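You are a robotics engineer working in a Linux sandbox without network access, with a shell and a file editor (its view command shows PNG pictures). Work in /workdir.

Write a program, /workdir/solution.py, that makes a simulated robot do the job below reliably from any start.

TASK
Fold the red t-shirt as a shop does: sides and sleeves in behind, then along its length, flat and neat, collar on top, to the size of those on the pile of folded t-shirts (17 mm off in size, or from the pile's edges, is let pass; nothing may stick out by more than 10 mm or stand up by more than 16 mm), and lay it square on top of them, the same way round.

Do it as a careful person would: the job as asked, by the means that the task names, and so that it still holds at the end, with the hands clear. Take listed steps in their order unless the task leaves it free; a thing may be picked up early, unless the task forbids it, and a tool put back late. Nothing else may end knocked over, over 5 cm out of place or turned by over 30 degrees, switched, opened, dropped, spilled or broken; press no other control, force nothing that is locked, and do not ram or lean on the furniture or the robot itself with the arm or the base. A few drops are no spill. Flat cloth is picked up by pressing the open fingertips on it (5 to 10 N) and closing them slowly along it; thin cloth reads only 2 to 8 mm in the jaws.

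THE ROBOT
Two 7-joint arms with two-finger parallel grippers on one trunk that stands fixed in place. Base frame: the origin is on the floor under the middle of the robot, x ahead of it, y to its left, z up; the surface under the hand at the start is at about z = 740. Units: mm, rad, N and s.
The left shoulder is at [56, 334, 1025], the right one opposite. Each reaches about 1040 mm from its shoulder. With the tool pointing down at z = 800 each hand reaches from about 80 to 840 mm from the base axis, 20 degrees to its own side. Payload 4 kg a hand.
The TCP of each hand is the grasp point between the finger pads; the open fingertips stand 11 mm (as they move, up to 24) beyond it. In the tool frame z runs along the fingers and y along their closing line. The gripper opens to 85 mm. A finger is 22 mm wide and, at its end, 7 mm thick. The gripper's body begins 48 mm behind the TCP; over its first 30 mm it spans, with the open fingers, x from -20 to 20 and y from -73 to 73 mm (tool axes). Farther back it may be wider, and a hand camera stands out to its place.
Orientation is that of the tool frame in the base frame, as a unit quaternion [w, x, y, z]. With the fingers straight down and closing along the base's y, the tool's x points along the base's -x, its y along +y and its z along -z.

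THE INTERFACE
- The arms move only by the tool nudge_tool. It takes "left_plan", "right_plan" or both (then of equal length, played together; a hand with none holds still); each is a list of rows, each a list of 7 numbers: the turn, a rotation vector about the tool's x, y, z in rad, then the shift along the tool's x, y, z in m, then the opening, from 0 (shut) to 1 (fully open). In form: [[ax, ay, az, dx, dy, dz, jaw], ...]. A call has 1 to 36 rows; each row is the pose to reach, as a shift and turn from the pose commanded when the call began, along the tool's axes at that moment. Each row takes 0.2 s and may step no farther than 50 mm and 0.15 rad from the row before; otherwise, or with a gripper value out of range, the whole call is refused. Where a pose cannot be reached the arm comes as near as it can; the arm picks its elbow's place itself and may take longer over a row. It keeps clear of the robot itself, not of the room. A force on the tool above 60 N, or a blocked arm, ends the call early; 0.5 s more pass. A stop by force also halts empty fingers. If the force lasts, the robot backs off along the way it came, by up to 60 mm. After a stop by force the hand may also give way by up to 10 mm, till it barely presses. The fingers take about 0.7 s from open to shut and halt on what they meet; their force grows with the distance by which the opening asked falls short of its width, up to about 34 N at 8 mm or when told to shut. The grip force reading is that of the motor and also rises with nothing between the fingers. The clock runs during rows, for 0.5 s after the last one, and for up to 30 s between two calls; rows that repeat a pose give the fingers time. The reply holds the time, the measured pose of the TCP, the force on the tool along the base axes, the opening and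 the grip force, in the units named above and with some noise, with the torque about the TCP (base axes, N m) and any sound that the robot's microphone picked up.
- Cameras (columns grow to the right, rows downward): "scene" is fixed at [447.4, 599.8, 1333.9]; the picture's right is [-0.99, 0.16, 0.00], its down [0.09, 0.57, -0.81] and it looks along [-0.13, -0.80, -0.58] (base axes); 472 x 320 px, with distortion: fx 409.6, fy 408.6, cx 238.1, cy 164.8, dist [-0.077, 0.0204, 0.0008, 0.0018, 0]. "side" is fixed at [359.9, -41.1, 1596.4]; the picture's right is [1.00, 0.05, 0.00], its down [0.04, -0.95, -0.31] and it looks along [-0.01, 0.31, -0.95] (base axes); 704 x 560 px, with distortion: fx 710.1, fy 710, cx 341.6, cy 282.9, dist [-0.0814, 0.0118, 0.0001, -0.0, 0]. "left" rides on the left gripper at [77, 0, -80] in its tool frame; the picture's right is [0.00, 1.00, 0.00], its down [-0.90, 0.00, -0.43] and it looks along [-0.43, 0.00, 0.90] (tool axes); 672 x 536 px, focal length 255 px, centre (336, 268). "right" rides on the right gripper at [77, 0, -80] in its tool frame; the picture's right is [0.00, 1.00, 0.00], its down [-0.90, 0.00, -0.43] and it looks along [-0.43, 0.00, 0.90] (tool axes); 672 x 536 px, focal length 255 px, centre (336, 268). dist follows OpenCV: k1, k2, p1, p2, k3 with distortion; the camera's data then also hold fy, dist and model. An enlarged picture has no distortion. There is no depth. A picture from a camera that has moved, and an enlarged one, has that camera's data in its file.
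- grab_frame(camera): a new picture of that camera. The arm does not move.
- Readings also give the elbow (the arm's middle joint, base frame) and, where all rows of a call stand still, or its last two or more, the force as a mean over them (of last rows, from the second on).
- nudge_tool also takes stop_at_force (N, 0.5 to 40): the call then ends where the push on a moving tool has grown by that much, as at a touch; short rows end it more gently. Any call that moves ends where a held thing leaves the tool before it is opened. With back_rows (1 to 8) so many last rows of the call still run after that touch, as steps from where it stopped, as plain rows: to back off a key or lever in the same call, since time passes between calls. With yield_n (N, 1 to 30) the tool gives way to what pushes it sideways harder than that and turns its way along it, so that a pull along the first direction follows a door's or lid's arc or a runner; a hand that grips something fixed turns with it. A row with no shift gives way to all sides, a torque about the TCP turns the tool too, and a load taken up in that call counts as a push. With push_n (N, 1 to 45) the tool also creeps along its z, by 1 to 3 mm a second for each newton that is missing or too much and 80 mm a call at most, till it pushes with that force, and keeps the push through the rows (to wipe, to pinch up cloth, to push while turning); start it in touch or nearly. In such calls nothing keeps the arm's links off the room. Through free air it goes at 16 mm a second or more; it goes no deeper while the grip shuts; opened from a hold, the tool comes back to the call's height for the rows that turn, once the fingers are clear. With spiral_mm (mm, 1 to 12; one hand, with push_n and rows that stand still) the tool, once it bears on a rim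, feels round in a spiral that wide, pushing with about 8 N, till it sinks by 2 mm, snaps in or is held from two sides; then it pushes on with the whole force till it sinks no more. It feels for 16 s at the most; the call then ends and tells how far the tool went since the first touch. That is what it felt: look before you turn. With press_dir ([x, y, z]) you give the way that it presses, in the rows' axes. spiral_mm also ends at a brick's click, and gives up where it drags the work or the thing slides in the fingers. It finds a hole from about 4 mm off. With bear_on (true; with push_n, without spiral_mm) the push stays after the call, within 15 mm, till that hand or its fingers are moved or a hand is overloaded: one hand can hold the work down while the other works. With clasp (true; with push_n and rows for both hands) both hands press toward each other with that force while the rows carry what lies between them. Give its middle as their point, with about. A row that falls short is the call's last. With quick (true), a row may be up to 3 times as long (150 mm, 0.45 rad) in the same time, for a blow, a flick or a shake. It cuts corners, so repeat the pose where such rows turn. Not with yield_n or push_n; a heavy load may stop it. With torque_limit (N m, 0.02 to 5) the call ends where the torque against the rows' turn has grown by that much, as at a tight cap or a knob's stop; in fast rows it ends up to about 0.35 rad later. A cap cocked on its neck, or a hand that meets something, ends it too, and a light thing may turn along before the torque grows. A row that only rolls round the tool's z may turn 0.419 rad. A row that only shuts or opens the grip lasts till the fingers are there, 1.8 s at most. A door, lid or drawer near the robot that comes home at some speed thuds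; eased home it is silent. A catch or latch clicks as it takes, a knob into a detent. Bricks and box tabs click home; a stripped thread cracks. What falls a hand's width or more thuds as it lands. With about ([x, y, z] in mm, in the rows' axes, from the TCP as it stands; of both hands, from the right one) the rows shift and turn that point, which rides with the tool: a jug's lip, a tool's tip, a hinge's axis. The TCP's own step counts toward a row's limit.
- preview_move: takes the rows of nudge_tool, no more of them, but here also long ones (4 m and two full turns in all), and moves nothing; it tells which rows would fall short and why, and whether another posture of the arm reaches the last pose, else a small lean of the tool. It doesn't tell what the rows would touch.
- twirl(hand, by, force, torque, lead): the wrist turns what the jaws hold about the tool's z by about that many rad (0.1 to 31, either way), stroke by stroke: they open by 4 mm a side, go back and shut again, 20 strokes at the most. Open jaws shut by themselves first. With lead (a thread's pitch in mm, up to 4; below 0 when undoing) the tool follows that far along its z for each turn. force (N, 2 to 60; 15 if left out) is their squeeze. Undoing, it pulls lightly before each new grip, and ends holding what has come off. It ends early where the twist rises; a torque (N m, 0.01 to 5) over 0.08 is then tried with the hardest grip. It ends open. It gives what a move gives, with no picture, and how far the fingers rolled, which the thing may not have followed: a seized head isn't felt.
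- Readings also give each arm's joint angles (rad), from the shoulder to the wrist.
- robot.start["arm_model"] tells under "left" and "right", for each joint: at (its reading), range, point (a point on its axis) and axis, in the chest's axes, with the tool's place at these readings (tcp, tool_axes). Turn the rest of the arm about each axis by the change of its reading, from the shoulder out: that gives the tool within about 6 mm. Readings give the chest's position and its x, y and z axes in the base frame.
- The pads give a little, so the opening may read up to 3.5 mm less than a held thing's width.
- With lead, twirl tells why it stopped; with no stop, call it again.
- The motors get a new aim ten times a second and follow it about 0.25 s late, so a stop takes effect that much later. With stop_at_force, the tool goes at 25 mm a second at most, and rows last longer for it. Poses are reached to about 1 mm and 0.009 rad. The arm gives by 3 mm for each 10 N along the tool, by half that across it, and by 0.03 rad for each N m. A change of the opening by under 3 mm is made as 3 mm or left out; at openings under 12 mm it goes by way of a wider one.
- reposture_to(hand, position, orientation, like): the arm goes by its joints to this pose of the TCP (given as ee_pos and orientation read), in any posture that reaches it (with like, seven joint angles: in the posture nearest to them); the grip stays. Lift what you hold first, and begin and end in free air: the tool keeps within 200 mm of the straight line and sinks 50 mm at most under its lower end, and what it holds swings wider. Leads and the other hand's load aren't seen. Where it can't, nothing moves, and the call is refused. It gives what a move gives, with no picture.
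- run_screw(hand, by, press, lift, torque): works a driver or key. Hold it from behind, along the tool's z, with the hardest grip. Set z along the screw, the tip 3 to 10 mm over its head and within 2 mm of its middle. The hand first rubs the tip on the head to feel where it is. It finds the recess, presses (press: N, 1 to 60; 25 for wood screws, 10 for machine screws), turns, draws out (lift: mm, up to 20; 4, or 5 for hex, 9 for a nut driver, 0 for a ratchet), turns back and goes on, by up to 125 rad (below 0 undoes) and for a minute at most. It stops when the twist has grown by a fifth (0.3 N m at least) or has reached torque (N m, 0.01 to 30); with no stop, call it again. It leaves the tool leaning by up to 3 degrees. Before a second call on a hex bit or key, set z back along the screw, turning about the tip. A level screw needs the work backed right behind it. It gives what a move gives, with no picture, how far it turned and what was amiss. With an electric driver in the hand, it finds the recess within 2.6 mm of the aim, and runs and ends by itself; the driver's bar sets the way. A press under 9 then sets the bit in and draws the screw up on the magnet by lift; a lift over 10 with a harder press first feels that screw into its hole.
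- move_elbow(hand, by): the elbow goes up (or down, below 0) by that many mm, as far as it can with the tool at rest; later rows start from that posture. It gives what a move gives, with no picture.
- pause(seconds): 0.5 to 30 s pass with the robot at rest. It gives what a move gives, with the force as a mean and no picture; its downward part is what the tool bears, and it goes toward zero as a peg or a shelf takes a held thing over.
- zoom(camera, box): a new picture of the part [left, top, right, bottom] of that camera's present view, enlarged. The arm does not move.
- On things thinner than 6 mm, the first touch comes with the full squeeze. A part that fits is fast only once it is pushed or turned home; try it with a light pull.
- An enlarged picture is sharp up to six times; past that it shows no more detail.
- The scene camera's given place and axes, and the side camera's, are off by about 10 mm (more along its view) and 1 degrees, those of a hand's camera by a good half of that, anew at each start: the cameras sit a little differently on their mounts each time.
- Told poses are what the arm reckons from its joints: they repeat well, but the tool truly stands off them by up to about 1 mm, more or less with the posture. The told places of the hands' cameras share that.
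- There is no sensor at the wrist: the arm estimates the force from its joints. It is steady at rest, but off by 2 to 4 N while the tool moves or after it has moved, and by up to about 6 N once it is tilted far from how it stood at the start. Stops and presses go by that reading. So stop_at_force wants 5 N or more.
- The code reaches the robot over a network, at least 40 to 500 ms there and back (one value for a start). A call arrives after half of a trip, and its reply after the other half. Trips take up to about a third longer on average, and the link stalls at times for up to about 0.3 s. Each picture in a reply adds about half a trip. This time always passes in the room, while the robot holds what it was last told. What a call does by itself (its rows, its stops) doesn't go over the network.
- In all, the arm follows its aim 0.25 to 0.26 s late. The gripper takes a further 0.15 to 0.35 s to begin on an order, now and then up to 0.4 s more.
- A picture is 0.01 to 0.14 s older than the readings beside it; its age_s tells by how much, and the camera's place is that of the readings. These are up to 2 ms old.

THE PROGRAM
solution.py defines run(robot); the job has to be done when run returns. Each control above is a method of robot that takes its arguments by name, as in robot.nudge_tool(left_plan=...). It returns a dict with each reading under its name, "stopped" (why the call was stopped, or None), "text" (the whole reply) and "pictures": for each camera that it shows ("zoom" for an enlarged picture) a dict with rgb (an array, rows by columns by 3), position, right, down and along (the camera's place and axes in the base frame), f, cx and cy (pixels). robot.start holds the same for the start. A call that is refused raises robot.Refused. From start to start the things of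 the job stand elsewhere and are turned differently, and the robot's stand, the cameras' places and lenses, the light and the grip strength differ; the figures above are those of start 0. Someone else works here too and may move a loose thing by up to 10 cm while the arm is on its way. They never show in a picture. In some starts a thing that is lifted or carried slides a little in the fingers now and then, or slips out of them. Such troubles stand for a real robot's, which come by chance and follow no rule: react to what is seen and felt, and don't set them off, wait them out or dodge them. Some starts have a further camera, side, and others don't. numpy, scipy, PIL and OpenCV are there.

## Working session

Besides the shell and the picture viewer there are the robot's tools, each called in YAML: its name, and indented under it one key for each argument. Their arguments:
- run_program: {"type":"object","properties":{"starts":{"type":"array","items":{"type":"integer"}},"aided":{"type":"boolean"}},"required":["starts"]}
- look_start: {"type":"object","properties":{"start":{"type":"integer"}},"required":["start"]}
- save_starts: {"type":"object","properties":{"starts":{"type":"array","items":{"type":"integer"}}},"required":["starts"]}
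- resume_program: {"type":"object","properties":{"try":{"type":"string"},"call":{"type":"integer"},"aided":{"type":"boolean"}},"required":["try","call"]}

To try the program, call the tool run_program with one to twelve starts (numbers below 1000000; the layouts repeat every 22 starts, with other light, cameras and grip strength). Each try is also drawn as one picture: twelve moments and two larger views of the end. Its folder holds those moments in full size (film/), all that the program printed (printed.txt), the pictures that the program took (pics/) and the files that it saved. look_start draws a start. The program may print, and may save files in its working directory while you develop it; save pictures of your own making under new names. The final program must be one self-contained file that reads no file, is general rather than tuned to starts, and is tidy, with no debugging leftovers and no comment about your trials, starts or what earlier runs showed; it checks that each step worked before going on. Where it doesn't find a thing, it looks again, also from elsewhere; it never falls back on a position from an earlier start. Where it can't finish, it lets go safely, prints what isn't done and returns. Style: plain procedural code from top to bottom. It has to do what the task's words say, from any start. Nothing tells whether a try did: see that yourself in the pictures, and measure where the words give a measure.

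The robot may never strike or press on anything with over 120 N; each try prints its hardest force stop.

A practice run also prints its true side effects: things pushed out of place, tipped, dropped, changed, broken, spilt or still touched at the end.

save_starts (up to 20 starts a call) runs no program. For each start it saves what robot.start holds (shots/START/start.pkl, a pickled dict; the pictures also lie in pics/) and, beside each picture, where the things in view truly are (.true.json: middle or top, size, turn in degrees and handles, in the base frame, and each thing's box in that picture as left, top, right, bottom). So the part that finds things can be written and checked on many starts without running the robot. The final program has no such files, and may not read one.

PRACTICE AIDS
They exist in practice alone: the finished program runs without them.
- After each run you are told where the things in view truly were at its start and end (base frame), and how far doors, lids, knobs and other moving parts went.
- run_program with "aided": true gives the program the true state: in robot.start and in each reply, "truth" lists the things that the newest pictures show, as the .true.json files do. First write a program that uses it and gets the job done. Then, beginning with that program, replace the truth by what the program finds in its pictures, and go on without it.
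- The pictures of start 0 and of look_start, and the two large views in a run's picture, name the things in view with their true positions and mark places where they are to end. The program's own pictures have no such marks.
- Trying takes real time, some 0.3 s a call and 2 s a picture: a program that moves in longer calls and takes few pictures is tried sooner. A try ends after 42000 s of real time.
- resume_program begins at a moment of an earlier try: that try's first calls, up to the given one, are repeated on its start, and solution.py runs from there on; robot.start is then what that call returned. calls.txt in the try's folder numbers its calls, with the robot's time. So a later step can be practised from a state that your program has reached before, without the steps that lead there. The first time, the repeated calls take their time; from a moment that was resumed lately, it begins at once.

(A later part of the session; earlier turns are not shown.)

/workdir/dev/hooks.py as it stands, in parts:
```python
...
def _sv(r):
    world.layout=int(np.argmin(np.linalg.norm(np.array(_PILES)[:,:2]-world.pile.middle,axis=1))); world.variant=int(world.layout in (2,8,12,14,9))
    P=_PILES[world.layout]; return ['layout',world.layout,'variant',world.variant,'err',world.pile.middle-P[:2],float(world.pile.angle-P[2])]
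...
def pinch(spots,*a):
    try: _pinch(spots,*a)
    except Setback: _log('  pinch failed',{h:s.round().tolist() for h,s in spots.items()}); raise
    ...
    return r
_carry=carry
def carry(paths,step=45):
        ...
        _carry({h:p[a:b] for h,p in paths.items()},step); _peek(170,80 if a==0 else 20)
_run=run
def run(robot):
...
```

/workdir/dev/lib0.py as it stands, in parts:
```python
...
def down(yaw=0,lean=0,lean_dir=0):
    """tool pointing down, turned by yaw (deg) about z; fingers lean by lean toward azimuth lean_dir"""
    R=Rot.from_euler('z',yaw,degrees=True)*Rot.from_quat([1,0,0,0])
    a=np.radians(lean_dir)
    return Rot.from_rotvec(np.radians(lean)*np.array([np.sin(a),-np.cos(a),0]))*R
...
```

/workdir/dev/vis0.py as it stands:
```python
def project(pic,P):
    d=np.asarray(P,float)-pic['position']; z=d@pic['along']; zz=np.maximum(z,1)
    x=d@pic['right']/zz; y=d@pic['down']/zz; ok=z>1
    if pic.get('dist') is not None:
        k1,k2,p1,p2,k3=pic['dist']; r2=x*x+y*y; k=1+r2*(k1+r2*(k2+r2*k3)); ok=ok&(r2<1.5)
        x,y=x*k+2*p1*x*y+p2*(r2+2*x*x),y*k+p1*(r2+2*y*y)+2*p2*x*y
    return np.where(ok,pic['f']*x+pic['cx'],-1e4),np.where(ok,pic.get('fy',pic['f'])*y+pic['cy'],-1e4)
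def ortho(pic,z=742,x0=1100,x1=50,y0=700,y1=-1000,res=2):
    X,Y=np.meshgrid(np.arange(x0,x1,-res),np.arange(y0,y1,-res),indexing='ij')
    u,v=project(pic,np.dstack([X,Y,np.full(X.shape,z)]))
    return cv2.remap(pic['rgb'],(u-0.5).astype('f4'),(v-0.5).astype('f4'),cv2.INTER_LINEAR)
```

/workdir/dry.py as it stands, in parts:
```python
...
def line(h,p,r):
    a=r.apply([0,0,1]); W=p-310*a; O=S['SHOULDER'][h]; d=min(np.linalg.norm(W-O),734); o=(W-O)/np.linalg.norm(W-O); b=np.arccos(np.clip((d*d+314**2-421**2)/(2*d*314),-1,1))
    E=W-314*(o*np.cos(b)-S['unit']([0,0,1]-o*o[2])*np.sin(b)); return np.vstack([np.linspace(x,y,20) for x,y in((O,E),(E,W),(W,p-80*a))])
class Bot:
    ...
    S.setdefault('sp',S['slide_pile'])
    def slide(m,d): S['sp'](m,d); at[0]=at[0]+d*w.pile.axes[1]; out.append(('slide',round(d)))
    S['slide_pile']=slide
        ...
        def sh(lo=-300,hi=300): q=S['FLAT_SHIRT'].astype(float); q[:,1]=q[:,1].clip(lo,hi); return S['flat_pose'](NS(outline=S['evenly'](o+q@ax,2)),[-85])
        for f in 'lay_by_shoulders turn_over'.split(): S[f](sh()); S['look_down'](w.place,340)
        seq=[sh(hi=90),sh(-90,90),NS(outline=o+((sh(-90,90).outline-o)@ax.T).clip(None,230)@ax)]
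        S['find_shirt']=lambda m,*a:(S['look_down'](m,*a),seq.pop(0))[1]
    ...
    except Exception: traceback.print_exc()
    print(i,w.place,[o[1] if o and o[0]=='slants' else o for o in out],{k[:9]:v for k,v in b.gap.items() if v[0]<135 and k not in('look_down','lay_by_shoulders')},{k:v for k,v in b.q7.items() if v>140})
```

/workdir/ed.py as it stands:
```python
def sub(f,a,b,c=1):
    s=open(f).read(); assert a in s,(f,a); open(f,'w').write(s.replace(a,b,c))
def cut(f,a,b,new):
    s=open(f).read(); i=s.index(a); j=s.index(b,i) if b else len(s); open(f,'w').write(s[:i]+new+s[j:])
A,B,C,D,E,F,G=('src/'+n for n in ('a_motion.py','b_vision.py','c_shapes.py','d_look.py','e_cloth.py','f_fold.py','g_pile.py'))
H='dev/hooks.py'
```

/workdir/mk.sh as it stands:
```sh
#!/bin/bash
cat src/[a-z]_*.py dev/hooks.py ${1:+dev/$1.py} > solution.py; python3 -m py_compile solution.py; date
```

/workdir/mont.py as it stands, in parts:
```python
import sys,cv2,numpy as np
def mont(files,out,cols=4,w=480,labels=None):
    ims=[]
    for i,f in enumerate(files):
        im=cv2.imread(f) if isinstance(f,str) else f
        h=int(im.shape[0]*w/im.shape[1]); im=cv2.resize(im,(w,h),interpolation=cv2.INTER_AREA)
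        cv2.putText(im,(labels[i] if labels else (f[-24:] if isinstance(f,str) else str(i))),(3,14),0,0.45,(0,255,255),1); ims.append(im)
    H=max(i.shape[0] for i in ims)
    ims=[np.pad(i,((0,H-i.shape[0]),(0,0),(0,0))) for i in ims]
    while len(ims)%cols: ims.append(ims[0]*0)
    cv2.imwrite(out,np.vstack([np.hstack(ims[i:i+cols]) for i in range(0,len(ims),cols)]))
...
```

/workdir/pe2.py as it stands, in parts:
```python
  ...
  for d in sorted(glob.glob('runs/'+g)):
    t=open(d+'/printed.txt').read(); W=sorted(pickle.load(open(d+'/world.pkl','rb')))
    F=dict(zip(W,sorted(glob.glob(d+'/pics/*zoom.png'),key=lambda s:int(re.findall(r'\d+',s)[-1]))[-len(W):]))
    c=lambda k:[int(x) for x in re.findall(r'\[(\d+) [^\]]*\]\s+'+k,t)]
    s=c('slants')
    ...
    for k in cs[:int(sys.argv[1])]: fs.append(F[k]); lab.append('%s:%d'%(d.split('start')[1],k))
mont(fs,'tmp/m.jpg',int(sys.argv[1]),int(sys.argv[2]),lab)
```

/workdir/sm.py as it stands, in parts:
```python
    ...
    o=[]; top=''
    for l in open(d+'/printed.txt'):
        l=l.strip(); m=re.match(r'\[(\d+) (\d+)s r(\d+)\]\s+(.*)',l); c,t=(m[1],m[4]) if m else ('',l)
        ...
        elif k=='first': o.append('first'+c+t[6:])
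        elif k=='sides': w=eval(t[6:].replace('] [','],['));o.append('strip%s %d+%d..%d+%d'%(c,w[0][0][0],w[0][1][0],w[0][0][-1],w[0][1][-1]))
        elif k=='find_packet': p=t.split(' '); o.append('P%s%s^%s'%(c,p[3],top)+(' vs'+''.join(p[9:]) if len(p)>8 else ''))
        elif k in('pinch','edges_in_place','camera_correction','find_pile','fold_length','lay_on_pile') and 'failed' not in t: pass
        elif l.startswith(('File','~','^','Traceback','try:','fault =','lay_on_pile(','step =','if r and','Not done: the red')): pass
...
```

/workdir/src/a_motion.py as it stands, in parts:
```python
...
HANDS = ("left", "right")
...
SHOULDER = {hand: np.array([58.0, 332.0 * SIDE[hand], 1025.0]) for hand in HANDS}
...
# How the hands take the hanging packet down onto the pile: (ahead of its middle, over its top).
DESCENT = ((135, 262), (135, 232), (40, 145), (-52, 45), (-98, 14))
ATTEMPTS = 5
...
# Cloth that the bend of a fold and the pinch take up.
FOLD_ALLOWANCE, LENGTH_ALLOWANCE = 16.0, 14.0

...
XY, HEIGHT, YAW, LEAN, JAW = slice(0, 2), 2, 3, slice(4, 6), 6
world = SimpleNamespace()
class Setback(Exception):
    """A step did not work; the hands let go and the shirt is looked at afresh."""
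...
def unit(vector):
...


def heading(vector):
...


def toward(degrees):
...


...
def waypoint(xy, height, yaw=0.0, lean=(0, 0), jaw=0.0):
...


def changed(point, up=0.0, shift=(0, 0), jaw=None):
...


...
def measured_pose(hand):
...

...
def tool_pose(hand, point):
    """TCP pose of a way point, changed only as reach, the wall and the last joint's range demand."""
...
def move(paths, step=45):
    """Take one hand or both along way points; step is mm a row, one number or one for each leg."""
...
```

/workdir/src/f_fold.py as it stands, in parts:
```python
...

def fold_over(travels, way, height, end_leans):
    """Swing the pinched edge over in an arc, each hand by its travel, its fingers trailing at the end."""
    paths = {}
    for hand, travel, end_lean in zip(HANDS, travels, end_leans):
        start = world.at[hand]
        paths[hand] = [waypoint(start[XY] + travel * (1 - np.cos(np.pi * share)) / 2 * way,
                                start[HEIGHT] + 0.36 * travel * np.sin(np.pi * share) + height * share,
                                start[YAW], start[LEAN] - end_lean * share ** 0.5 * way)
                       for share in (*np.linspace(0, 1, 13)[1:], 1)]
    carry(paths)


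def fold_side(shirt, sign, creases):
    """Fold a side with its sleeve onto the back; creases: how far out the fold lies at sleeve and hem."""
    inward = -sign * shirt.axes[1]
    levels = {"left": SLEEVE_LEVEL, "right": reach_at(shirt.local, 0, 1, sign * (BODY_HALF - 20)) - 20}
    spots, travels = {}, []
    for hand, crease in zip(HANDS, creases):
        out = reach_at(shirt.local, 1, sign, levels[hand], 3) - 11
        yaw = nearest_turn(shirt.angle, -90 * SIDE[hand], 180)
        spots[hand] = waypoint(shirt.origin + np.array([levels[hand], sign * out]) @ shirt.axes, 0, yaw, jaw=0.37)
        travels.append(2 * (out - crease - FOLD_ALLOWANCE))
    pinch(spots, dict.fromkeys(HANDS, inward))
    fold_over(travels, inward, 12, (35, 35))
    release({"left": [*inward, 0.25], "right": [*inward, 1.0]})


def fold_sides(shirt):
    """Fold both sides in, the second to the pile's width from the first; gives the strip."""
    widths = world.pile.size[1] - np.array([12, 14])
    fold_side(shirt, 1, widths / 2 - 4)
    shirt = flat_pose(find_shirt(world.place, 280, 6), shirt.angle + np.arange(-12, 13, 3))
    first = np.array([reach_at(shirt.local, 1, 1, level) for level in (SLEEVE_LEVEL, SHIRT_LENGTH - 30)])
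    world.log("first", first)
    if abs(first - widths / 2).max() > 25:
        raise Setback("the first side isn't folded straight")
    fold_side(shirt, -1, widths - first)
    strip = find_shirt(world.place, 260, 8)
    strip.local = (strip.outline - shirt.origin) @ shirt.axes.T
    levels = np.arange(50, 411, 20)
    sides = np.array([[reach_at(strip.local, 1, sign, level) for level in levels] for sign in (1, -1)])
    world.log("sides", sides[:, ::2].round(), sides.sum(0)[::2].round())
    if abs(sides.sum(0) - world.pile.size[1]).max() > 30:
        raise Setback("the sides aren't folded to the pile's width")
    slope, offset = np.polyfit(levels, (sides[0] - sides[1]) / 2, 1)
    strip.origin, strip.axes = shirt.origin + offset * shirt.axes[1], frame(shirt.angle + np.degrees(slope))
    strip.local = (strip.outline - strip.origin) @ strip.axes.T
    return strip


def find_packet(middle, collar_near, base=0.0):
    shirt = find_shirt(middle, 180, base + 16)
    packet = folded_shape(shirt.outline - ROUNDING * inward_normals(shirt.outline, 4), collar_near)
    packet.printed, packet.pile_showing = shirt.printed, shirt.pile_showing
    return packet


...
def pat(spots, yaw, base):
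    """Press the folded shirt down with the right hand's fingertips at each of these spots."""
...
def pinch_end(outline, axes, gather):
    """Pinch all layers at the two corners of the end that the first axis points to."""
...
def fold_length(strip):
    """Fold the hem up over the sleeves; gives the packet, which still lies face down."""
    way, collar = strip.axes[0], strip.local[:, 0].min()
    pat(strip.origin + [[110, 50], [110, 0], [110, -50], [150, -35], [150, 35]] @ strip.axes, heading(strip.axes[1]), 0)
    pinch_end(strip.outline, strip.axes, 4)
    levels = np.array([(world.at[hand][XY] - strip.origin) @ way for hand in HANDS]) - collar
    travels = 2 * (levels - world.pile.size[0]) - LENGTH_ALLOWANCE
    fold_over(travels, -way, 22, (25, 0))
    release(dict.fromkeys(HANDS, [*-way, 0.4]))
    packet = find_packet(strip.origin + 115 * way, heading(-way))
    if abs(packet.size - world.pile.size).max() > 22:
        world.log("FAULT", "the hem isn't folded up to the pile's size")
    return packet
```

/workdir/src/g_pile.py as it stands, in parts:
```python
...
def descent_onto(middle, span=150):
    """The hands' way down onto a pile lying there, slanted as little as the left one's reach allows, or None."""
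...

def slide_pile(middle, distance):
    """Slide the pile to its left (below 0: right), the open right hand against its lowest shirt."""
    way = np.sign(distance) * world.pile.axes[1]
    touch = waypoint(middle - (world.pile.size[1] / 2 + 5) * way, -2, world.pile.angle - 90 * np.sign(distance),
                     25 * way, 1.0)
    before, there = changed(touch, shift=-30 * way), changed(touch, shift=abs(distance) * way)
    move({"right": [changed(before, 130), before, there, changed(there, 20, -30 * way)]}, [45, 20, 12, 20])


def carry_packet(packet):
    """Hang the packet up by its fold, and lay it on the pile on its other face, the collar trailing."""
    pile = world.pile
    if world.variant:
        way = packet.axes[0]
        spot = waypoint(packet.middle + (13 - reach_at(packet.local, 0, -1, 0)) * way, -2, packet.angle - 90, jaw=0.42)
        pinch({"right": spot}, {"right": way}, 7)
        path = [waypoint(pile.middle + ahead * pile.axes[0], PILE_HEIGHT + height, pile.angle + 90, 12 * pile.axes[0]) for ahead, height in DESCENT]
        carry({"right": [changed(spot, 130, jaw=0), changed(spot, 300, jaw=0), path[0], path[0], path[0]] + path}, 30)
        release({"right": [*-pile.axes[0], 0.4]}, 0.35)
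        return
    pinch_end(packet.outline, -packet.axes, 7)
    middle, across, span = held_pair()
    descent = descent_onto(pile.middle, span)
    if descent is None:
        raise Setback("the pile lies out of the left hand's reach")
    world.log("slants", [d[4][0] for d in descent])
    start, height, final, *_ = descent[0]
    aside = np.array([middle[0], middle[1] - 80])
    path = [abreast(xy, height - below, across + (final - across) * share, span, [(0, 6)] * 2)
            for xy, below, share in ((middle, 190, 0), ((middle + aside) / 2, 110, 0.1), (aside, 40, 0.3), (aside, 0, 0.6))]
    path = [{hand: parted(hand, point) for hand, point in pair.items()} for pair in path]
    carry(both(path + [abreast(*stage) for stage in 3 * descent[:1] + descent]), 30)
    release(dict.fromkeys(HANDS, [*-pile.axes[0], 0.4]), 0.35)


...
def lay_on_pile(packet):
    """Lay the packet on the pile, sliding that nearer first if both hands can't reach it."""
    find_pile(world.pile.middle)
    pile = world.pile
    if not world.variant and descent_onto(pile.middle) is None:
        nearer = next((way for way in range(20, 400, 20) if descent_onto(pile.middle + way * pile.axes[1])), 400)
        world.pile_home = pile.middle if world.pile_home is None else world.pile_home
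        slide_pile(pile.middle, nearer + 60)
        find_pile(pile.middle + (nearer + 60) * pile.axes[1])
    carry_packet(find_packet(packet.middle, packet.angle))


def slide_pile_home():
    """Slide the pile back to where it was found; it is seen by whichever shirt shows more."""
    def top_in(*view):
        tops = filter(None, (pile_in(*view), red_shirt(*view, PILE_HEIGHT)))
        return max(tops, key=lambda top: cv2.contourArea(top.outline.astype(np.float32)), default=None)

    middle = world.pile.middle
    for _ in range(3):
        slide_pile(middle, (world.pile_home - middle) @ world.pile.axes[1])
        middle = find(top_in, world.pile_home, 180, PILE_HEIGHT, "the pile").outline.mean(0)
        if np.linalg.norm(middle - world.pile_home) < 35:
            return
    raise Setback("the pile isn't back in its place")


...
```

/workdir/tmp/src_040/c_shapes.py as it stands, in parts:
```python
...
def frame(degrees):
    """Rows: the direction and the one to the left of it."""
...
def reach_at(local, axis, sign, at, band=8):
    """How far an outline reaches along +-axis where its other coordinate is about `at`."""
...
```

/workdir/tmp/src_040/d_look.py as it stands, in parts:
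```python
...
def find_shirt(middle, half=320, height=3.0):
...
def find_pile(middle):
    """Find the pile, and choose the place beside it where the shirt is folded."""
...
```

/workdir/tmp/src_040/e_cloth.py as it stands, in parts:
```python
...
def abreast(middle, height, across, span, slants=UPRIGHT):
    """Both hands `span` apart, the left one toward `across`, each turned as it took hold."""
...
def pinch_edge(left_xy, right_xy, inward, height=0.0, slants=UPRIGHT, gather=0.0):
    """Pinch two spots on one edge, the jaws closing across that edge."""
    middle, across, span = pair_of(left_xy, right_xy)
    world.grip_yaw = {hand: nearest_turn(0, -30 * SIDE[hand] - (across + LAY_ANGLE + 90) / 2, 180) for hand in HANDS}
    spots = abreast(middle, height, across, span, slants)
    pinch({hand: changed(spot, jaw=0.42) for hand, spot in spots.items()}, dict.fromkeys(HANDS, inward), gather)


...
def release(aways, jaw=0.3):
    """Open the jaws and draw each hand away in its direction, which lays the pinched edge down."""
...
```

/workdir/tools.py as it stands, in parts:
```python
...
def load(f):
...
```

```bash
cd /workdir && cat > tmp/e.py <<'EOF'
from ed import *
sub(A,'(40, 145), (-52, 45), (-98, 14))','(42, 145), (-47, 45), (-92, 14))')
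sub(F,'np.array([12, 14])','np.array([22, 22])')
sub(F,'widths / 2 - 4)','widths / 2 - 1)')
sub(F,'def fold_over(travels, way, height, end_leans):','def fold_over(travels, way, end_heights, end_leans):')
sub(F,'for hand, travel, end_lean in zip(HANDS, travels, end_leans):','for hand, travel, height, end_lean in zip(HANDS, travels, end_heights, end_leans):')
sub(F,'''    fold_over(travels, inward, 12, (35, 35))
    release({"left": [*inward, 0.25], "right": [*inward, 1.0]})''','''    fold_over(travels, inward, (12 + beneath, 12), (35, 35))
    release({"left": [*inward, 0.25 + beneath / 50], "right": [*inward, 1.0]})''')
sub(F,'''def fold_side(shirt, sign, creases):
    """Fold a side with its sleeve onto the back; creases: how far out the fold lies at sleeve and hem."""''','''def fold_side(shirt, sign, creases, beneath):
    """Fold a side with its sleeve onto the back.

    creases: how far out the fold lies at sleeve and hem; beneath: how much lies where the sleeve comes down."""''')
sub(F,'widths / 2 - 1)','widths / 2 - 1, 0)')
sub(F,'widths - first)','widths - first, 14)')
sub(F,'-way, 22, (25, 0))','-way, (22, 22), (25, 0))')
sub(F,'''    way, collar = strip.axes[0], strip.local[:, 0].min()
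    pat(strip.origin + [[110, 50], [110, 0], [110, -50], [150, -35], [150, 35]] @ strip.axes, heading(strip.axes[1]), 0)
''','''    way, collar = strip.axes[0], strip.local[:, 0].min()
''')
sub(F,'''    strip = find_shirt(world.place, 260, 8)
''','''    pat(shirt.origin + [[110, 50], [110, 0], [110, -50], [150, -35], [150, 35]] @ shirt.axes, shirt.angle + 90, 0)
    strip = find_shirt(world.place, 260, 8)
''')
sub(A,'16.0, 14.0','16.0, 16.0')
cut(G,'    if world.variant:','    pinch_end(packet.outline','')
sub(G,'''    release(dict.fromkeys(HANDS, [*-pile.axes[0], 0.4]), 0.35)''','''    release({hand: -measured_pose(hand)[1].apply(FINGERS) - [*pile.axes[0], 0] for hand in HANDS}, 0.35)''')
cut(G,'def slide_pile(','def carry_packet','''def slide_pile(middle, shift):
    """Slide the pile sideways, the open right hand against its lowest shirt."""
    sign = np.sign(shift @ world.pile.axes[1])
    inward = sign * world.pile.axes[1]
    touch = waypoint(middle - (world.pile.size[1] / 2 + 5) * shift / max(shift @ inward, 0.85 * np.linalg.norm(shift)),
                     -2, world.pile.angle - 90 * sign, 25 * inward, 1.0)
    before, there = changed(touch, shift=-30 * inward), changed(touch, shift=shift)
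    move({"right": [changed(before, 130), before, touch, there, changed(there, 20, -30 * inward)]},
         [45, 20, 10, 12, 20])


''')
cut(G,'    if not world.variant and descent_onto','    carry_packet(find_packet','''    if descent_onto(pile.middle) is None:
        way = toward(pile.angle + 90 + np.clip(15 - pile.angle, -22, 22))
        shift = way * next((far for far in range(60, 400, 20) if descent_onto(pile.middle + (far - 50) * way)), 400)
        world.pile_home = pile.middle if world.pile_home is None else world.pile_home
        slide_pile(pile.middle, shift)
        find_pile(pile.middle + shift)
''')
sub(G,'slide_pile(middle, (world.pile_home - middle) @ world.pile.axes[1])','slide_pile(middle, world.pile_home - middle)')
sub(E,'''    spots = abreast(middle, height, across, span, slants)
    pinch({hand: changed(spot, jaw=0.42) for hand, spot in spots.items()}, dict.fromkeys(HANDS, inward), gather)''','''    spots = {hand: changed(spot, jaw=0.42) for hand, spot in abreast(middle, height, across, span, slants).items()}
    for hand, spot in spots.items():
        if abs(tool_pose(hand, spot)[1].as_matrix()[2, 1]) > 0.24:
            out = unit(spot[XY] - SHOULDER[hand][:2])
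            spots[hand] = waypoint(spot[XY] + 6 * out, height, heading(out), jaw=0.65)
            world.grip_yaw[hand] = heading(out) - across
    pinch(spots, dict.fromkeys(HANDS, inward), gather)''')
sub(E,'"""Pinch two spots on one edge, the jaws closing across that edge."""','"""Pinch two spots on one edge, the jaws closing across it, or across an arm that has to stretch."""')
sub(H,"int(world.layout in (2,6,10,13))","0") if "(2,6,10,13)" in open(H).read() else sub(H,"int(world.layout in (2,8,12,14,9))","0")
sub('dry.py',"at[0]=at[0]+d*w.pile.axes[1]; out.append(('slide',round(d)))","at[0]=at[0]+d; out.append(('slide',d))")
cut(H,'_carry=carry','_run=run','')
EOF
PYTHONPATH=. python3 tmp/e.py && ./mk.sh && python3 dry.py 4 6 8 9 10 12 14 2>&1 | cut -c1-400
```

```text
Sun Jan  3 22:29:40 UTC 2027
4 [530.  98.] [[(9, 54), (9, 54), (9, 45), (9, 42), (9, 45)], None] {'pat': (63, 25, 39, [666, 206, 893], [520, 203, 893]), 'carry_pac': (134, 28, 39, [618, 92, 895], [443, 77, 895])} {'look_down': 165, 'turn_over': 147, 'carry_packet': 165}
6 [530. -10.] [[(18, 54), (21, 51), (9, 42), (9, 36), (9, 33)], None] {'pat': (86, 29, 42, [661, 104, 894], [570, 99, 923])} {'look_down': 165, 'turn_over': 144, 'carry_packet': 165}
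8 [530 105] [[(18, 9), (12, 9), (9, 6), (9, 6), (9, 6)], None] {'pat': (60, 25, 39, [666, 214, 893], [520, 210, 893]), 'carry_pac': (106, 39, 7, [204, -300, 944], [258, -477, 944])} {'look_down': 165, 'turn_over': 148, 'carry_packet': 165}
9 [530.  48.] [('slide', array([-3., 80.])), [(57, 27), (57, 24), (39, 9), (21, 6), (12, 6)], None, ('slide', array([  3., -80.]))] {'pat': (65, 28, 39, [665, 159, 893], [570, 157, 893])} {'turn_over': 146, 'carry_packet': 151}
10 [530 105] [[(36, 30), (39, 27), (27, 18), (15, 12), (12, 9)], None] {'pat': (60, 25, 39, [666, 214, 893], [520, 210, 893]), 'carry_pac': (134, 28, 39, [618, 99, 895], [443, 84, 895])} {'look_down': 165, 'turn_over': 148, 'carry_packet': 165}
12 [530. 100.] [[(9, 27), (9, 24), (9, 21), (9, 18), (9, 21)], None] {'pat': (62, 25, 39, [666, 209, 893], [520, 206, 893]), 'carry_pac': (80, 39, 7, [259, -405, 936], [376, -594, 945])} {'look_down': 165, 'turn_over': 147, 'carry_packet': 165}
14 [ 530. -154.] [('slide', array([ 15., 280.])), [(57, 27), (57, 24), (39, 9), (21, 6), (12, 6)], None, ('slide', array([ -15., -280.]))] {'pat': (82, 59, 55, [650, -25, 894], [570, -44, 849])} {'look_down': 165, 'turn_over': 151, 'carry_packet': 150}
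```

```bash
cd /workdir && cat > tmp/e.py <<'EOF'
from ed import *
s=open(F).read()
i=s.index('    pat(shirt.origin'); j=s.index('def find_packet')
s=s[:i]+'''    strip = find_strip(shirt)
    pat(strip.origin + [[110, 45], [110, 0], [110, -45], [150, -30], [150, 30]] @ strip.axes, strip.angle + 90, 0)
    return find_strip(strip)


'''+s[j:]
s=s.replace('def fold_sides(','''def find_strip(before):
    """The shirt with both sides folded in, placed by its middle line."""
    strip = find_shirt(world.place, 260, 8)
    local = (strip.outline - before.origin) @ before.axes.T
    levels = np.arange(50, 391, 20)
    sides = np.array([[reach_at(local, 1, sign, level) for level in levels] for sign in (1, -1)])
    world.log("sides", sides[:, ::2].round(), sides.sum(0)[::2].round())
    if abs(sides.sum(0) + SPREAD - world.pile.size[1]).max() > 28:
        raise Setback("the sides aren't folded to the pile's width")
    slope, offset = np.polyfit(levels, (sides[0] - sides[1]) / 2, 1)
    strip.origin, strip.angle = before.origin + offset * before.axes[1], before.angle + np.degrees(slope)
    strip.axes = frame(strip.angle)
    strip.local = (strip.outline - strip.origin) @ strip.axes.T
    return strip


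def fold_sides(''')
s=s.replace('widths = world.pile.size[1] - np.array([22, 22])','widths = np.full(2, world.pile.size[1] - SPREAD)')
open(F,'w').write(s)
sub(A,'16.0, 16.0\n','16.0, 16.0\n# How much wider the folded shirt gets while it hangs.\nSPREAD = 22.0\n')
sub('dry.py',"not in('look_down','lay_by_shoulders')","not in('lay_by_shoulders')")
sub('dry.py',"sh(-90,90),NS","sh(-85,85),sh(-85,85),NS")
EOF
PYTHONPATH=. python3 tmp/e.py && ./mk.sh && python3 dry.py 0 4 6 8 10 12 2>&1 | cut -c1-400
```

```text
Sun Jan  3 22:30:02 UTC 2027
0 [530 105] [[(24, 15), (15, 15), (12, 6), (9, 6), (9, 6)], None] {'look_down': (127, 14, 39, [619, 366, 923], [386, 303, 933]), 'carry_pac': (134, 28, 39, [618, 99, 895], [443, 84, 895])} {'look_down': 165, 'turn_over': 148, 'carry_packet': 165}
4 [530.  98.] [[(9, 54), (9, 54), (9, 45), (9, 42), (9, 45)], None] {'look_down': (128, 14, 39, [619, 358, 923], [386, 298, 933]), 'carry_pac': (134, 28, 39, [618, 92, 895], [443, 77, 895])} {'look_down': 165, 'turn_over': 147, 'carry_packet': 165}
6 [530. -10.] [[(18, 54), (21, 51), (9, 42), (9, 36), (9, 33)], None] {} {'look_down': 165, 'turn_over': 144, 'carry_packet': 165}
8 [530 105] [[(18, 9), (12, 9), (9, 6), (9, 6), (9, 6)], None] {'look_down': (127, 14, 39, [619, 366, 923], [386, 303, 933]), 'carry_pac': (106, 39, 7, [204, -300, 944], [258, -477, 944])} {'look_down': 165, 'turn_over': 148, 'carry_packet': 165}
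10 [530 105] [[(36, 30), (39, 27), (27, 18), (15, 12), (12, 9)], None] {'look_down': (127, 14, 39, [619, 366, 923], [386, 303, 933]), 'carry_pac': (134, 28, 39, [618, 99, 895], [443, 84, 895])} {'look_down': 165, 'turn_over': 148, 'carry_packet': 165}
12 [530. 100.] [[(9, 27), (9, 24), (9, 21), (9, 18), (9, 21)], None] {'look_down': (96, 39, 7, [259, -397, 941], [377, -602, 950]), 'carry_pac': (80, 39, 7, [259, -405, 936], [376, -594, 945])} {'look_down': 165, 'turn_over': 147, 'carry_packet': 165}
```

run_program:
  starts: [124,119,100,118,136,116,111,352,137,123,106,120]
  aided: true

```text
start 124: the program ran to its end; ended at 336 s after 102 calls; force stops 0; side effects: none; picture: runs/042_start124/film.png
truly, at the start (base frame, mm): red t-shirt middle [494.0, -371.0, 762.0], its own corners (two of the hem, then the upper outer ends) [[443.0, -364.0, 745.0], [463.0, -360.0, 742.0], [515.0, -436.0, 741.0], [434.0, -273.0, 741.0]], the middle of its top edge [552.0, -342.0, 742.0], 23% lying open; folded teal t-shirt middle [497.0, -727.0, 771.0], turned -115.0 degrees; folded yellow t-shirt middle [506.0, -722.0, 750.0], turned -118.0 degrees
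truly, at the end (base frame, mm): red t-shirt middle [477.0, -707.0, 792.0], its own corners (two of the hem, then the upper outer ends) [[631.0, -656.0, 767.0], [558.0, -820.0, 789.0], [454.0, -750.0, 793.0], [529.0, -699.0, 787.0]], the middle of its top edge [564.0, -748.0, 791.0], 31% lying open; folded teal t-shirt middle [495.0, -713.0, 771.0], turned -111.0 degrees; folded yellow t-shirt middle [510.0, -709.0, 750.0], turned -107.0 degrees

start 119: the program ran to its end; ended at 300 s after 98 calls; force stops 0; side effects: none; picture: runs/042_start119/film.png
truly, at the start (base frame, mm): red t-shirt middle [454.0, -148.0, 762.0], its own corners (two of the hem, then the upper outer ends) [[404.0, -133.0, 745.0], [425.0, -133.0, 742.0], [465.0, -215.0, 741.0], [408.0, -42.0, 741.0]], the middle of its top edge [516.0, -127.0, 742.0], 23% lying open; folded teal t-shirt middle [580.0, -483.0, 771.0], turned -110.0 degrees; folded yellow t-shirt middle [589.0, -480.0, 750.0], turned -112.0 degrees
truly, at the end (base frame, mm): red t-shirt middle [560.0, -468.0, 794.0], its own corners (two of the hem, then the upper outer ends) [[667.0, -457.0, 790.0], [637.0, -546.0, 787.0], [568.0, -517.0, 791.0], [578.0, -434.0, 790.0]], the middle of its top edge [665.0, -490.0, 783.0], 27% lying open; folded teal t-shirt middle [577.0, -472.0, 771.0], turned -107.0 degrees; folded yellow t-shirt middle [587.0, -476.0, 750.0], turned -108.0 degrees

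start 100: the program ran to its end; ended at 262 s after 96 calls; force stops 0; side effects: none; picture: runs/042_start100/film.png
truly, at the start (base frame, mm): red t-shirt middle [518.0, -172.0, 762.0], its own corners (two of the hem, then the upper outer ends) [[467.0, -166.0, 745.0], [487.0, -162.0, 742.0], [540.0, -237.0, 741.0], [456.0, -75.0, 741.0]], the middle of its top edge [576.0, -141.0, 742.0], 23% lying open; folded teal t-shirt middle [465.0, -430.0, 771.0], turned -58.0 degrees; folded yellow t-shirt middle [470.0, -425.0, 750.0], turned -60.0 degrees
truly, at the end (base frame, mm): red t-shirt middle [449.0, -442.0, 797.0], its own corners (two of the hem, then the upper outer ends) [[485.0, -374.0, 788.0], [545.0, -451.0, 792.0], [507.0, -486.0, 800.0], [460.0, -396.0, 796.0]], the middle of its top edge [537.0, -365.0, 784.0], 28% lying open; folded teal t-shirt middle [465.0, -430.0, 771.0], turned -58.0 degrees; folded yellow t-shirt middle [470.0, -425.0, 750.0], turned -60.0 degrees

start 118: the program ran to its end; ended at 302 s after 92 calls; force stops 0; side effects: none; picture: runs/042_start118/film.png
truly, at the start (base frame, mm): red t-shirt middle [477.0, -17.0, 762.0], its own corners (two of the hem, then the upper outer ends) [[427.0, -3.0, 745.0], [448.0, -2.0, 742.0], [489.0, -85.0, 741.0], [430.0, 88.0, 741.0]], the middle of its top edge [539.0, 4.0, 742.0], 23% lying open; folded teal t-shirt middle [386.0, -342.0, 771.0], turned -73.0 degrees; folded yellow t-shirt middle [395.0, -331.0, 750.0], turned -76.0 degrees
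truly, at the end (base frame, mm): red t-shirt middle [370.0, -351.0, 793.0], its own corners (two of the hem, then the upper outer ends) [[441.0, -274.0, 794.0], [476.0, -381.0, 786.0], [394.0, -378.0, 790.0], [404.0, -357.0, 795.0]], the middle of its top edge [475.0, -303.0, 783.0], 28% lying open; folded teal t-shirt middle [386.0, -342.0, 771.0], turned -73.0 degrees; folded yellow t-shirt middle [395.0, -331.0, 750.0], turned -76.0 degrees

start 136: the program ran to its end; ended at 277 s after 94 calls; force stops 0; side effects: none; picture: runs/042_start136/film.png
truly, at the start (base frame, mm): red t-shirt middle [546.0, -129.0, 762.0], its own corners (two of the hem, then the upper outer ends) [[499.0, -152.0, 745.0], [514.0, -137.0, 742.0], [600.0, -171.0, 741.0], [440.0, -82.0, 741.0]], the middle of its top edge [577.0, -72.0, 742.0], 22% lying open; folded teal t-shirt middle [576.0, -537.0, 771.0], turned -63.0 degrees; folded yellow t-shirt middle [582.0, -533.0, 750.0], turned -65.0 degrees
truly, at the end (base frame, mm): red t-shirt middle [550.0, -563.0, 792.0], its own corners (two of the hem, then the upper outer ends) [[611.0, -480.0, 787.0], [649.0, -594.0, 788.0], [562.0, -558.0, 786.0], [586.0, -532.0, 788.0]], the middle of its top edge [658.0, -516.0, 783.0], 30% lying open; folded teal t-shirt middle [576.0, -537.0, 771.0], turned -63.0 degrees; folded yellow t-shirt middle [582.0, -533.0, 750.0], turned -65.0 degrees

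start 116: the program ran to its end; ended at 287 s after 92 calls; force stops 0; side effects: none; picture: runs/042_start116/film.png
truly, at the start (base frame, mm): red t-shirt middle [564.0, -197.0, 762.0], its own corners (two of the hem, then the upper outer ends) [[512.0, -196.0, 745.0], [532.0, -190.0, 742.0], [593.0, -259.0, 741.0], [491.0, -107.0, 741.0]], the middle of its top edge [618.0, -160.0, 742.0], 23% lying open; folded teal t-shirt middle [529.0, -536.0, 771.0], turned -76.0 degrees; folded yellow t-shirt middle [539.0, -524.0, 750.0], turned -79.0 degrees
truly, at the end (base frame, mm): red t-shirt middle [516.0, -544.0, 793.0], its own corners (two of the hem, then the upper outer ends) [[592.0, -483.0, 787.0], [611.0, -583.0, 785.0], [544.0, -580.0, 793.0], [535.0, -519.0, 790.0]], the middle of its top edge [626.0, -508.0, 783.0], 29% lying open; folded teal t-shirt middle [529.0, -536.0, 771.0], turned -76.0 degrees; folded yellow t-shirt middle [539.0, -524.0, 750.0], turned -79.0 degrees

start 111: the program ran to its end; ended at 322 s after 98 calls; force stops 0; side effects: none; picture: runs/042_start111/film.png
truly, at the start (base frame, mm): red t-shirt middle [601.0, -105.0, 762.0], its own corners (two of the hem, then the upper outer ends) [[549.0, -112.0, 745.0], [567.0, -103.0, 742.0], [639.0, -161.0, 741.0], [515.0, -28.0, 741.0]], the middle of its top edge [648.0, -60.0, 742.0], 23% lying open; folded teal t-shirt middle [638.0, -524.0, 771.0], turned -69.0 degrees; folded yellow t-shirt middle [646.0, -516.0, 750.0], turned -71.0 degrees
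truly, at the end (base frame, mm): red t-shirt middle [616.0, -534.0, 793.0], its own corners (two of the hem, then the upper outer ends) [[666.0, -429.0, 783.0], [735.0, -580.0, 787.0], [655.0, -578.0, 796.0], [641.0, -497.0, 787.0]], the middle of its top edge [706.0, -477.0, 783.0], 29% lying open; folded teal t-shirt middle [638.0, -524.0, 771.0], turned -69.0 degrees; folded yellow t-shirt middle [646.0, -516.0, 750.0], turned -71.0 degrees

start 352: the program ran to its end; ended at 273 s after 93 calls; force stops 0; side effects: none; picture: runs/042_start352/film.png
truly, at the start (base frame, mm): red t-shirt middle [438.0, 69.0, 762.0], its own corners (two of the hem, then the upper outer ends) [[389.0, 51.0, 745.0], [405.0, 64.0, 742.0], [487.0, 21.0, 741.0], [338.0, 127.0, 741.0]], the middle of its top edge [475.0, 123.0, 742.0], 23% lying open; folded teal t-shirt middle [531.0, -301.0, 771.0], turned -65.0 degrees; folded yellow t-shirt middle [538.0, -295.0, 750.0], turned -68.0 degrees
truly, at the end (base frame, mm): red t-shirt middle [517.0, -306.0, 793.0], its own corners (two of the hem, then the upper outer ends) [[573.0, -230.0, 785.0], [617.0, -357.0, 795.0], [535.0, -295.0, 789.0], [547.0, -266.0, 798.0]], the middle of its top edge [620.0, -249.0, 783.0], 29% lying open; folded teal t-shirt middle [531.0, -301.0, 771.0], turned -65.0 degrees; folded yellow t-shirt middle [538.0, -295.0, 750.0], turned -68.0 degrees

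start 137: the program ran to its end; ended at 287 s after 99 calls; force stops 0; side effects: none; picture: runs/042_start137/film.png
truly, at the start (base frame, mm): red t-shirt middle [610.0, 16.0, 762.0], its own corners (two of the hem, then the upper outer ends) [[560.0, 3.0, 745.0], [577.0, 14.0, 742.0], [655.0, -35.0, 741.0], [516.0, 84.0, 741.0]], the middle of its top edge [652.0, 66.0, 742.0], 23% lying open; folded teal t-shirt middle [540.0, -384.0, 771.0], turned -114.0 degrees; folded yellow t-shirt middle [549.0, -380.0, 750.0], turned -117.0 degrees
truly, at the end (base frame, mm): red t-shirt middle [523.0, -375.0, 794.0], its own corners (two of the hem, then the upper outer ends) [[635.0, -360.0, 786.0], [579.0, -438.0, 785.0], [541.0, -431.0, 793.0], [568.0, -363.0, 789.0]], the middle of its top edge [631.0, -408.0, 783.0], 29% lying open; folded teal t-shirt middle [540.0, -384.0, 771.0], turned -114.0 degrees; folded yellow t-shirt middle [549.0, -380.0, 750.0], turned -117.0 degrees

start 123: the program ran to its end; ended at 313 s after 99 calls; force stops 0; side effects: none; picture: runs/042_start123/film.png
truly, at the start (base frame, mm): red t-shirt middle [618.0, -124.0, 762.0], its own corners (two of the hem, then the upper outer ends) [[566.0, -124.0, 745.0], [586.0, -117.0, 742.0], [648.0, -186.0, 741.0], [545.0, -35.0, 741.0]], the middle of its top edge [672.0, -87.0, 742.0], 23% lying open; folded teal t-shirt middle [545.0, -408.0, 771.0], turned -113.0 degrees; folded yellow t-shirt middle [554.0, -404.0, 750.0], turned -116.0 degrees
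truly, at the end (base frame, mm): red t-shirt middle [529.0, -399.0, 794.0], its own corners (two of the hem, then the upper outer ends) [[635.0, -402.0, 786.0], [578.0, -479.0, 783.0], [530.0, -438.0, 796.0], [585.0, -345.0, 795.0]], the middle of its top edge [640.0, -429.0, 783.0], 27% lying open; folded teal t-shirt middle [545.0, -408.0, 771.0], turned -113.0 degrees; folded yellow t-shirt middle [554.0, -404.0, 750.0], turned -116.0 degrees

start 106: the program ran to its end; ended at 303 s after 96 calls; force stops 0; side effects: none; picture: runs/042_start106/film.png
truly, at the start (base frame, mm): red t-shirt middle [658.0, -118.0, 762.0], its own corners (two of the hem, then the upper outer ends) [[606.0, -125.0, 745.0], [625.0, -116.0, 742.0], [696.0, -174.0, 741.0], [571.0, -41.0, 741.0]], the middle of its top edge [705.0, -73.0, 742.0], 23% lying open; folded teal t-shirt middle [636.0, -457.0, 771.0], turned -79.0 degrees; folded yellow t-shirt middle [647.0, -445.0, 750.0], turned -82.0 degrees
truly, at the end (base frame, mm): red t-shirt middle [617.0, -461.0, 794.0], its own corners (two of the hem, then the upper outer ends) [[707.0, -394.0, 784.0], [704.0, -490.0, 784.0], [653.0, -470.0, 789.0], [644.0, -423.0, 795.0]], the middle of its top edge [724.0, -433.0, 783.0], 26% lying open; folded teal t-shirt middle [636.0, -457.0, 771.0], turned -79.0 degrees; folded yellow t-shirt middle [647.0, -445.0, 750.0], turned -82.0 degrees

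start 120: the program ran to its end; ended at 269 s after 93 calls; force stops 0; side effects: none; picture: runs/042_start120/film.png
truly, at the start (base frame, mm): red t-shirt middle [552.0, -36.0, 762.0], its own corners (two of the hem, then the upper outer ends) [[507.0, -63.0, 745.0], [520.0, -48.0, 742.0], [609.0, -73.0, 741.0], [442.0, 1.0, 741.0]], the middle of its top edge [577.0, 24.0, 742.0], 23% lying open; folded teal t-shirt middle [449.0, -464.0, 771.0], turned -89.0 degrees; folded yellow t-shirt middle [459.0, -460.0, 750.0], turned -91.0 degrees
truly, at the end (base frame, mm): red t-shirt middle [432.0, -471.0, 794.0], its own corners (two of the hem, then the upper outer ends) [[519.0, -435.0, 788.0], [523.0, -525.0, 785.0], [445.0, -490.0, 793.0], [464.0, -448.0, 790.0]], the middle of its top edge [547.0, -473.0, 783.0], 27% lying open; folded teal t-shirt middle [449.0, -464.0, 771.0], turned -89.0 degrees; folded yellow t-shirt middle [459.0, -460.0, 750.0], turned -91.0 degrees
```

```bash
cd /workdir && python3 - <<'EOF'
from ed import *
sub('sm.py',"o.append('strip%s %d+%d..%d+%d'%(c,w[0][0][0],w[0][1][0],w[0][0][-1],w[0][1][-1]))","o=[x for i,x in enumerate(o) if i<len(o)-1 or x[:5]!='strip'];o.append('strip%s %d/%d/%d'%(c,w[1][1],w[1][4],w[1][-1]))")
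sub('sm.py',"p=t.split(' '); o.append(","p=t.split(' '); o=[x for i,x in enumerate(o) if i<len(o)-1 or x[0]!='P' or ('vs' in x)!=(len(p)>8)]; o.append(")
sub('sm.py',"(' vs'+''.join(p[9:])","(' w'+p[5]+' vs'+''.join(p[9:])")
sub('sm.py',"'fold_length','lay_on_pile')","'fold_length','lay_on_pile','slants')")
EOF
python3 sm.py '042_*' 70; cat > fin.py <<'EOF'
# fin.py cols w KINDS GLOB... : kinds: f first, s strip, p packet on table, e last packet, z last picture
from tools import *
import re
fs=[];lab=[]
for g in sys.argv[4:]:
  for d in sorted(glob.glob('runs/'+g)):
    t=open(d+'/printed.txt').read(); W=sorted(pickle.load(open(d+'/world.pkl','rb')))
    F=dict(zip(W,sorted(glob.glob(d+'/pics/*zoom.png'),key=lambda s:int(re.findall(r'\d+',s)[-1]))[-len(W):]))
    c=lambda k:([int(x) for x in re.findall(r'\[(\d+) [^\]]*\]\s+'+k,t)] or W)[-1]
    for k in sys.argv[3]:
        k=dict(a=W[W.index(c('first'))-1],f=c('first'),s=c('sides'),p=c(r'find_packet[^v\n]*\n'),e=c('find_packet'),z=W[-1])[k]; fs.append(F[k]); lab.append('%s:%d'%(d.split('start')[1],k))
mont(fs,'tmp/m.jpg',int(sys.argv[1]),int(sys.argv[2]),lab)
EOF
python3 fin.py 6 320 spe '042_*'
```

```text
100: L12 v0 D22 H34 first49[82,89] strip59 170/170/173 P69[219,184]^778 !meet <Not right yet: an arm fell short>
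106: L18 v0 D18 T30 H36 first51[82,90] strip61 164/164/164 P71[220,171]^783 P84[228,179]^815 w[167,176,178] vs[-121,-88][108,90]1 <relief 9517 20 28> <The red shirt lies folded on the pile.>
111: L1 v0 D18 T30 H38 first53[77,81] strip63 169/172/174 P73[213,185]^780 P86[227,214]^811 w[173,203,209] vs[-133,-106][95,108]1 <relief 24752 24 30> <Not right yet: it doesn't lie square on the pile>
116: L6 v0 D20 H32 first47[80,86] strip57 169/170/171 P67[221,177]^782 P80[236,195]^811 w[170,188,191] vs[-123,-101][115,96]1 <relief 20805 22 28> <The red shirt lies folded on the pile.>
118: L8 v0 D18 H30 first45[82,90] strip55 163/165/169 <FORCE [-2,19,11] [-0,-14,4]> P65[215,179]^780 P80[235,205]^813 w[169,194,192] vs[-124,-107][111,97]0 <relief 21988 18 28> <Not right yet: it measures [236. 205.] mm,the pile [228. 188.]>
119: L9 v0 D20 H32 first47[81,85] strip57 158/166/168 P63[215,176]^785 <slide_pile> P70[215,175]^785 P83[225,188]^811 w[168,181,185] vs[-146,-46][85,144]4 <relief 22904 20 26> <The red shirt lies folded on the pile.> <slide_pile>
120: L10 v0 D20 H33 first48[87,94] strip58 168/169/172 P68[216,180]^781 P81[232,193]^814 w[172,185,188] vs[-124,-102][110,91]1 <relief 19588 22 30> <The red shirt lies folded on the pile.>
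123: L13 v0 D20 H32 s41 first54[82,90] strip64 170/170/171 P74[221,185]^778 P87[234,191]^810 w[169,185,188] vs[-125,-90][110,102]1 <relief 22492 20 26> <The red shirt lies folded on the pile.>
124: L14 v0 D22 H34 first49[84,81] strip59 171/171/175 P65[242,184]^803 <slide_pile> P73[242,185]^803 P86[228,218]^809 w[174,197,216] vs[-206,125][23,344]2 <relief 27829 18 26> <Not right yet: it doesn't lie square on the pile> <slide_pile>
136: L4 v0 D20 H33 first48[82,90] strip58 172/175/177 P68[222,187]^780 P82[238,206]^812 w[178,200,200] vs[-140,-114][97,91]0 <relief 24114 24 32> <Not right yet: it doesn't lie square on the pile>
137: L5 v0 D20 T32 H39 first54[77,82] strip64 179/178/173 P74[221,184]^783 P87[234,204]^814 w[179,196,202] vs[-127,-98][108,106]3 <relief 22598 22 32> <Not right yet: it measures [235. 205.] mm,the pile [229. 189.]>
352: L0 v0 D20 H33 first48[88,95] strip58 166/169/170 P68[224,185]^782 P81[242,202]^814 w[171,196,187] vs[-126,-104][119,99]3 <relief 24031 20 30> <The red shirt lies folded on the pile.>
```

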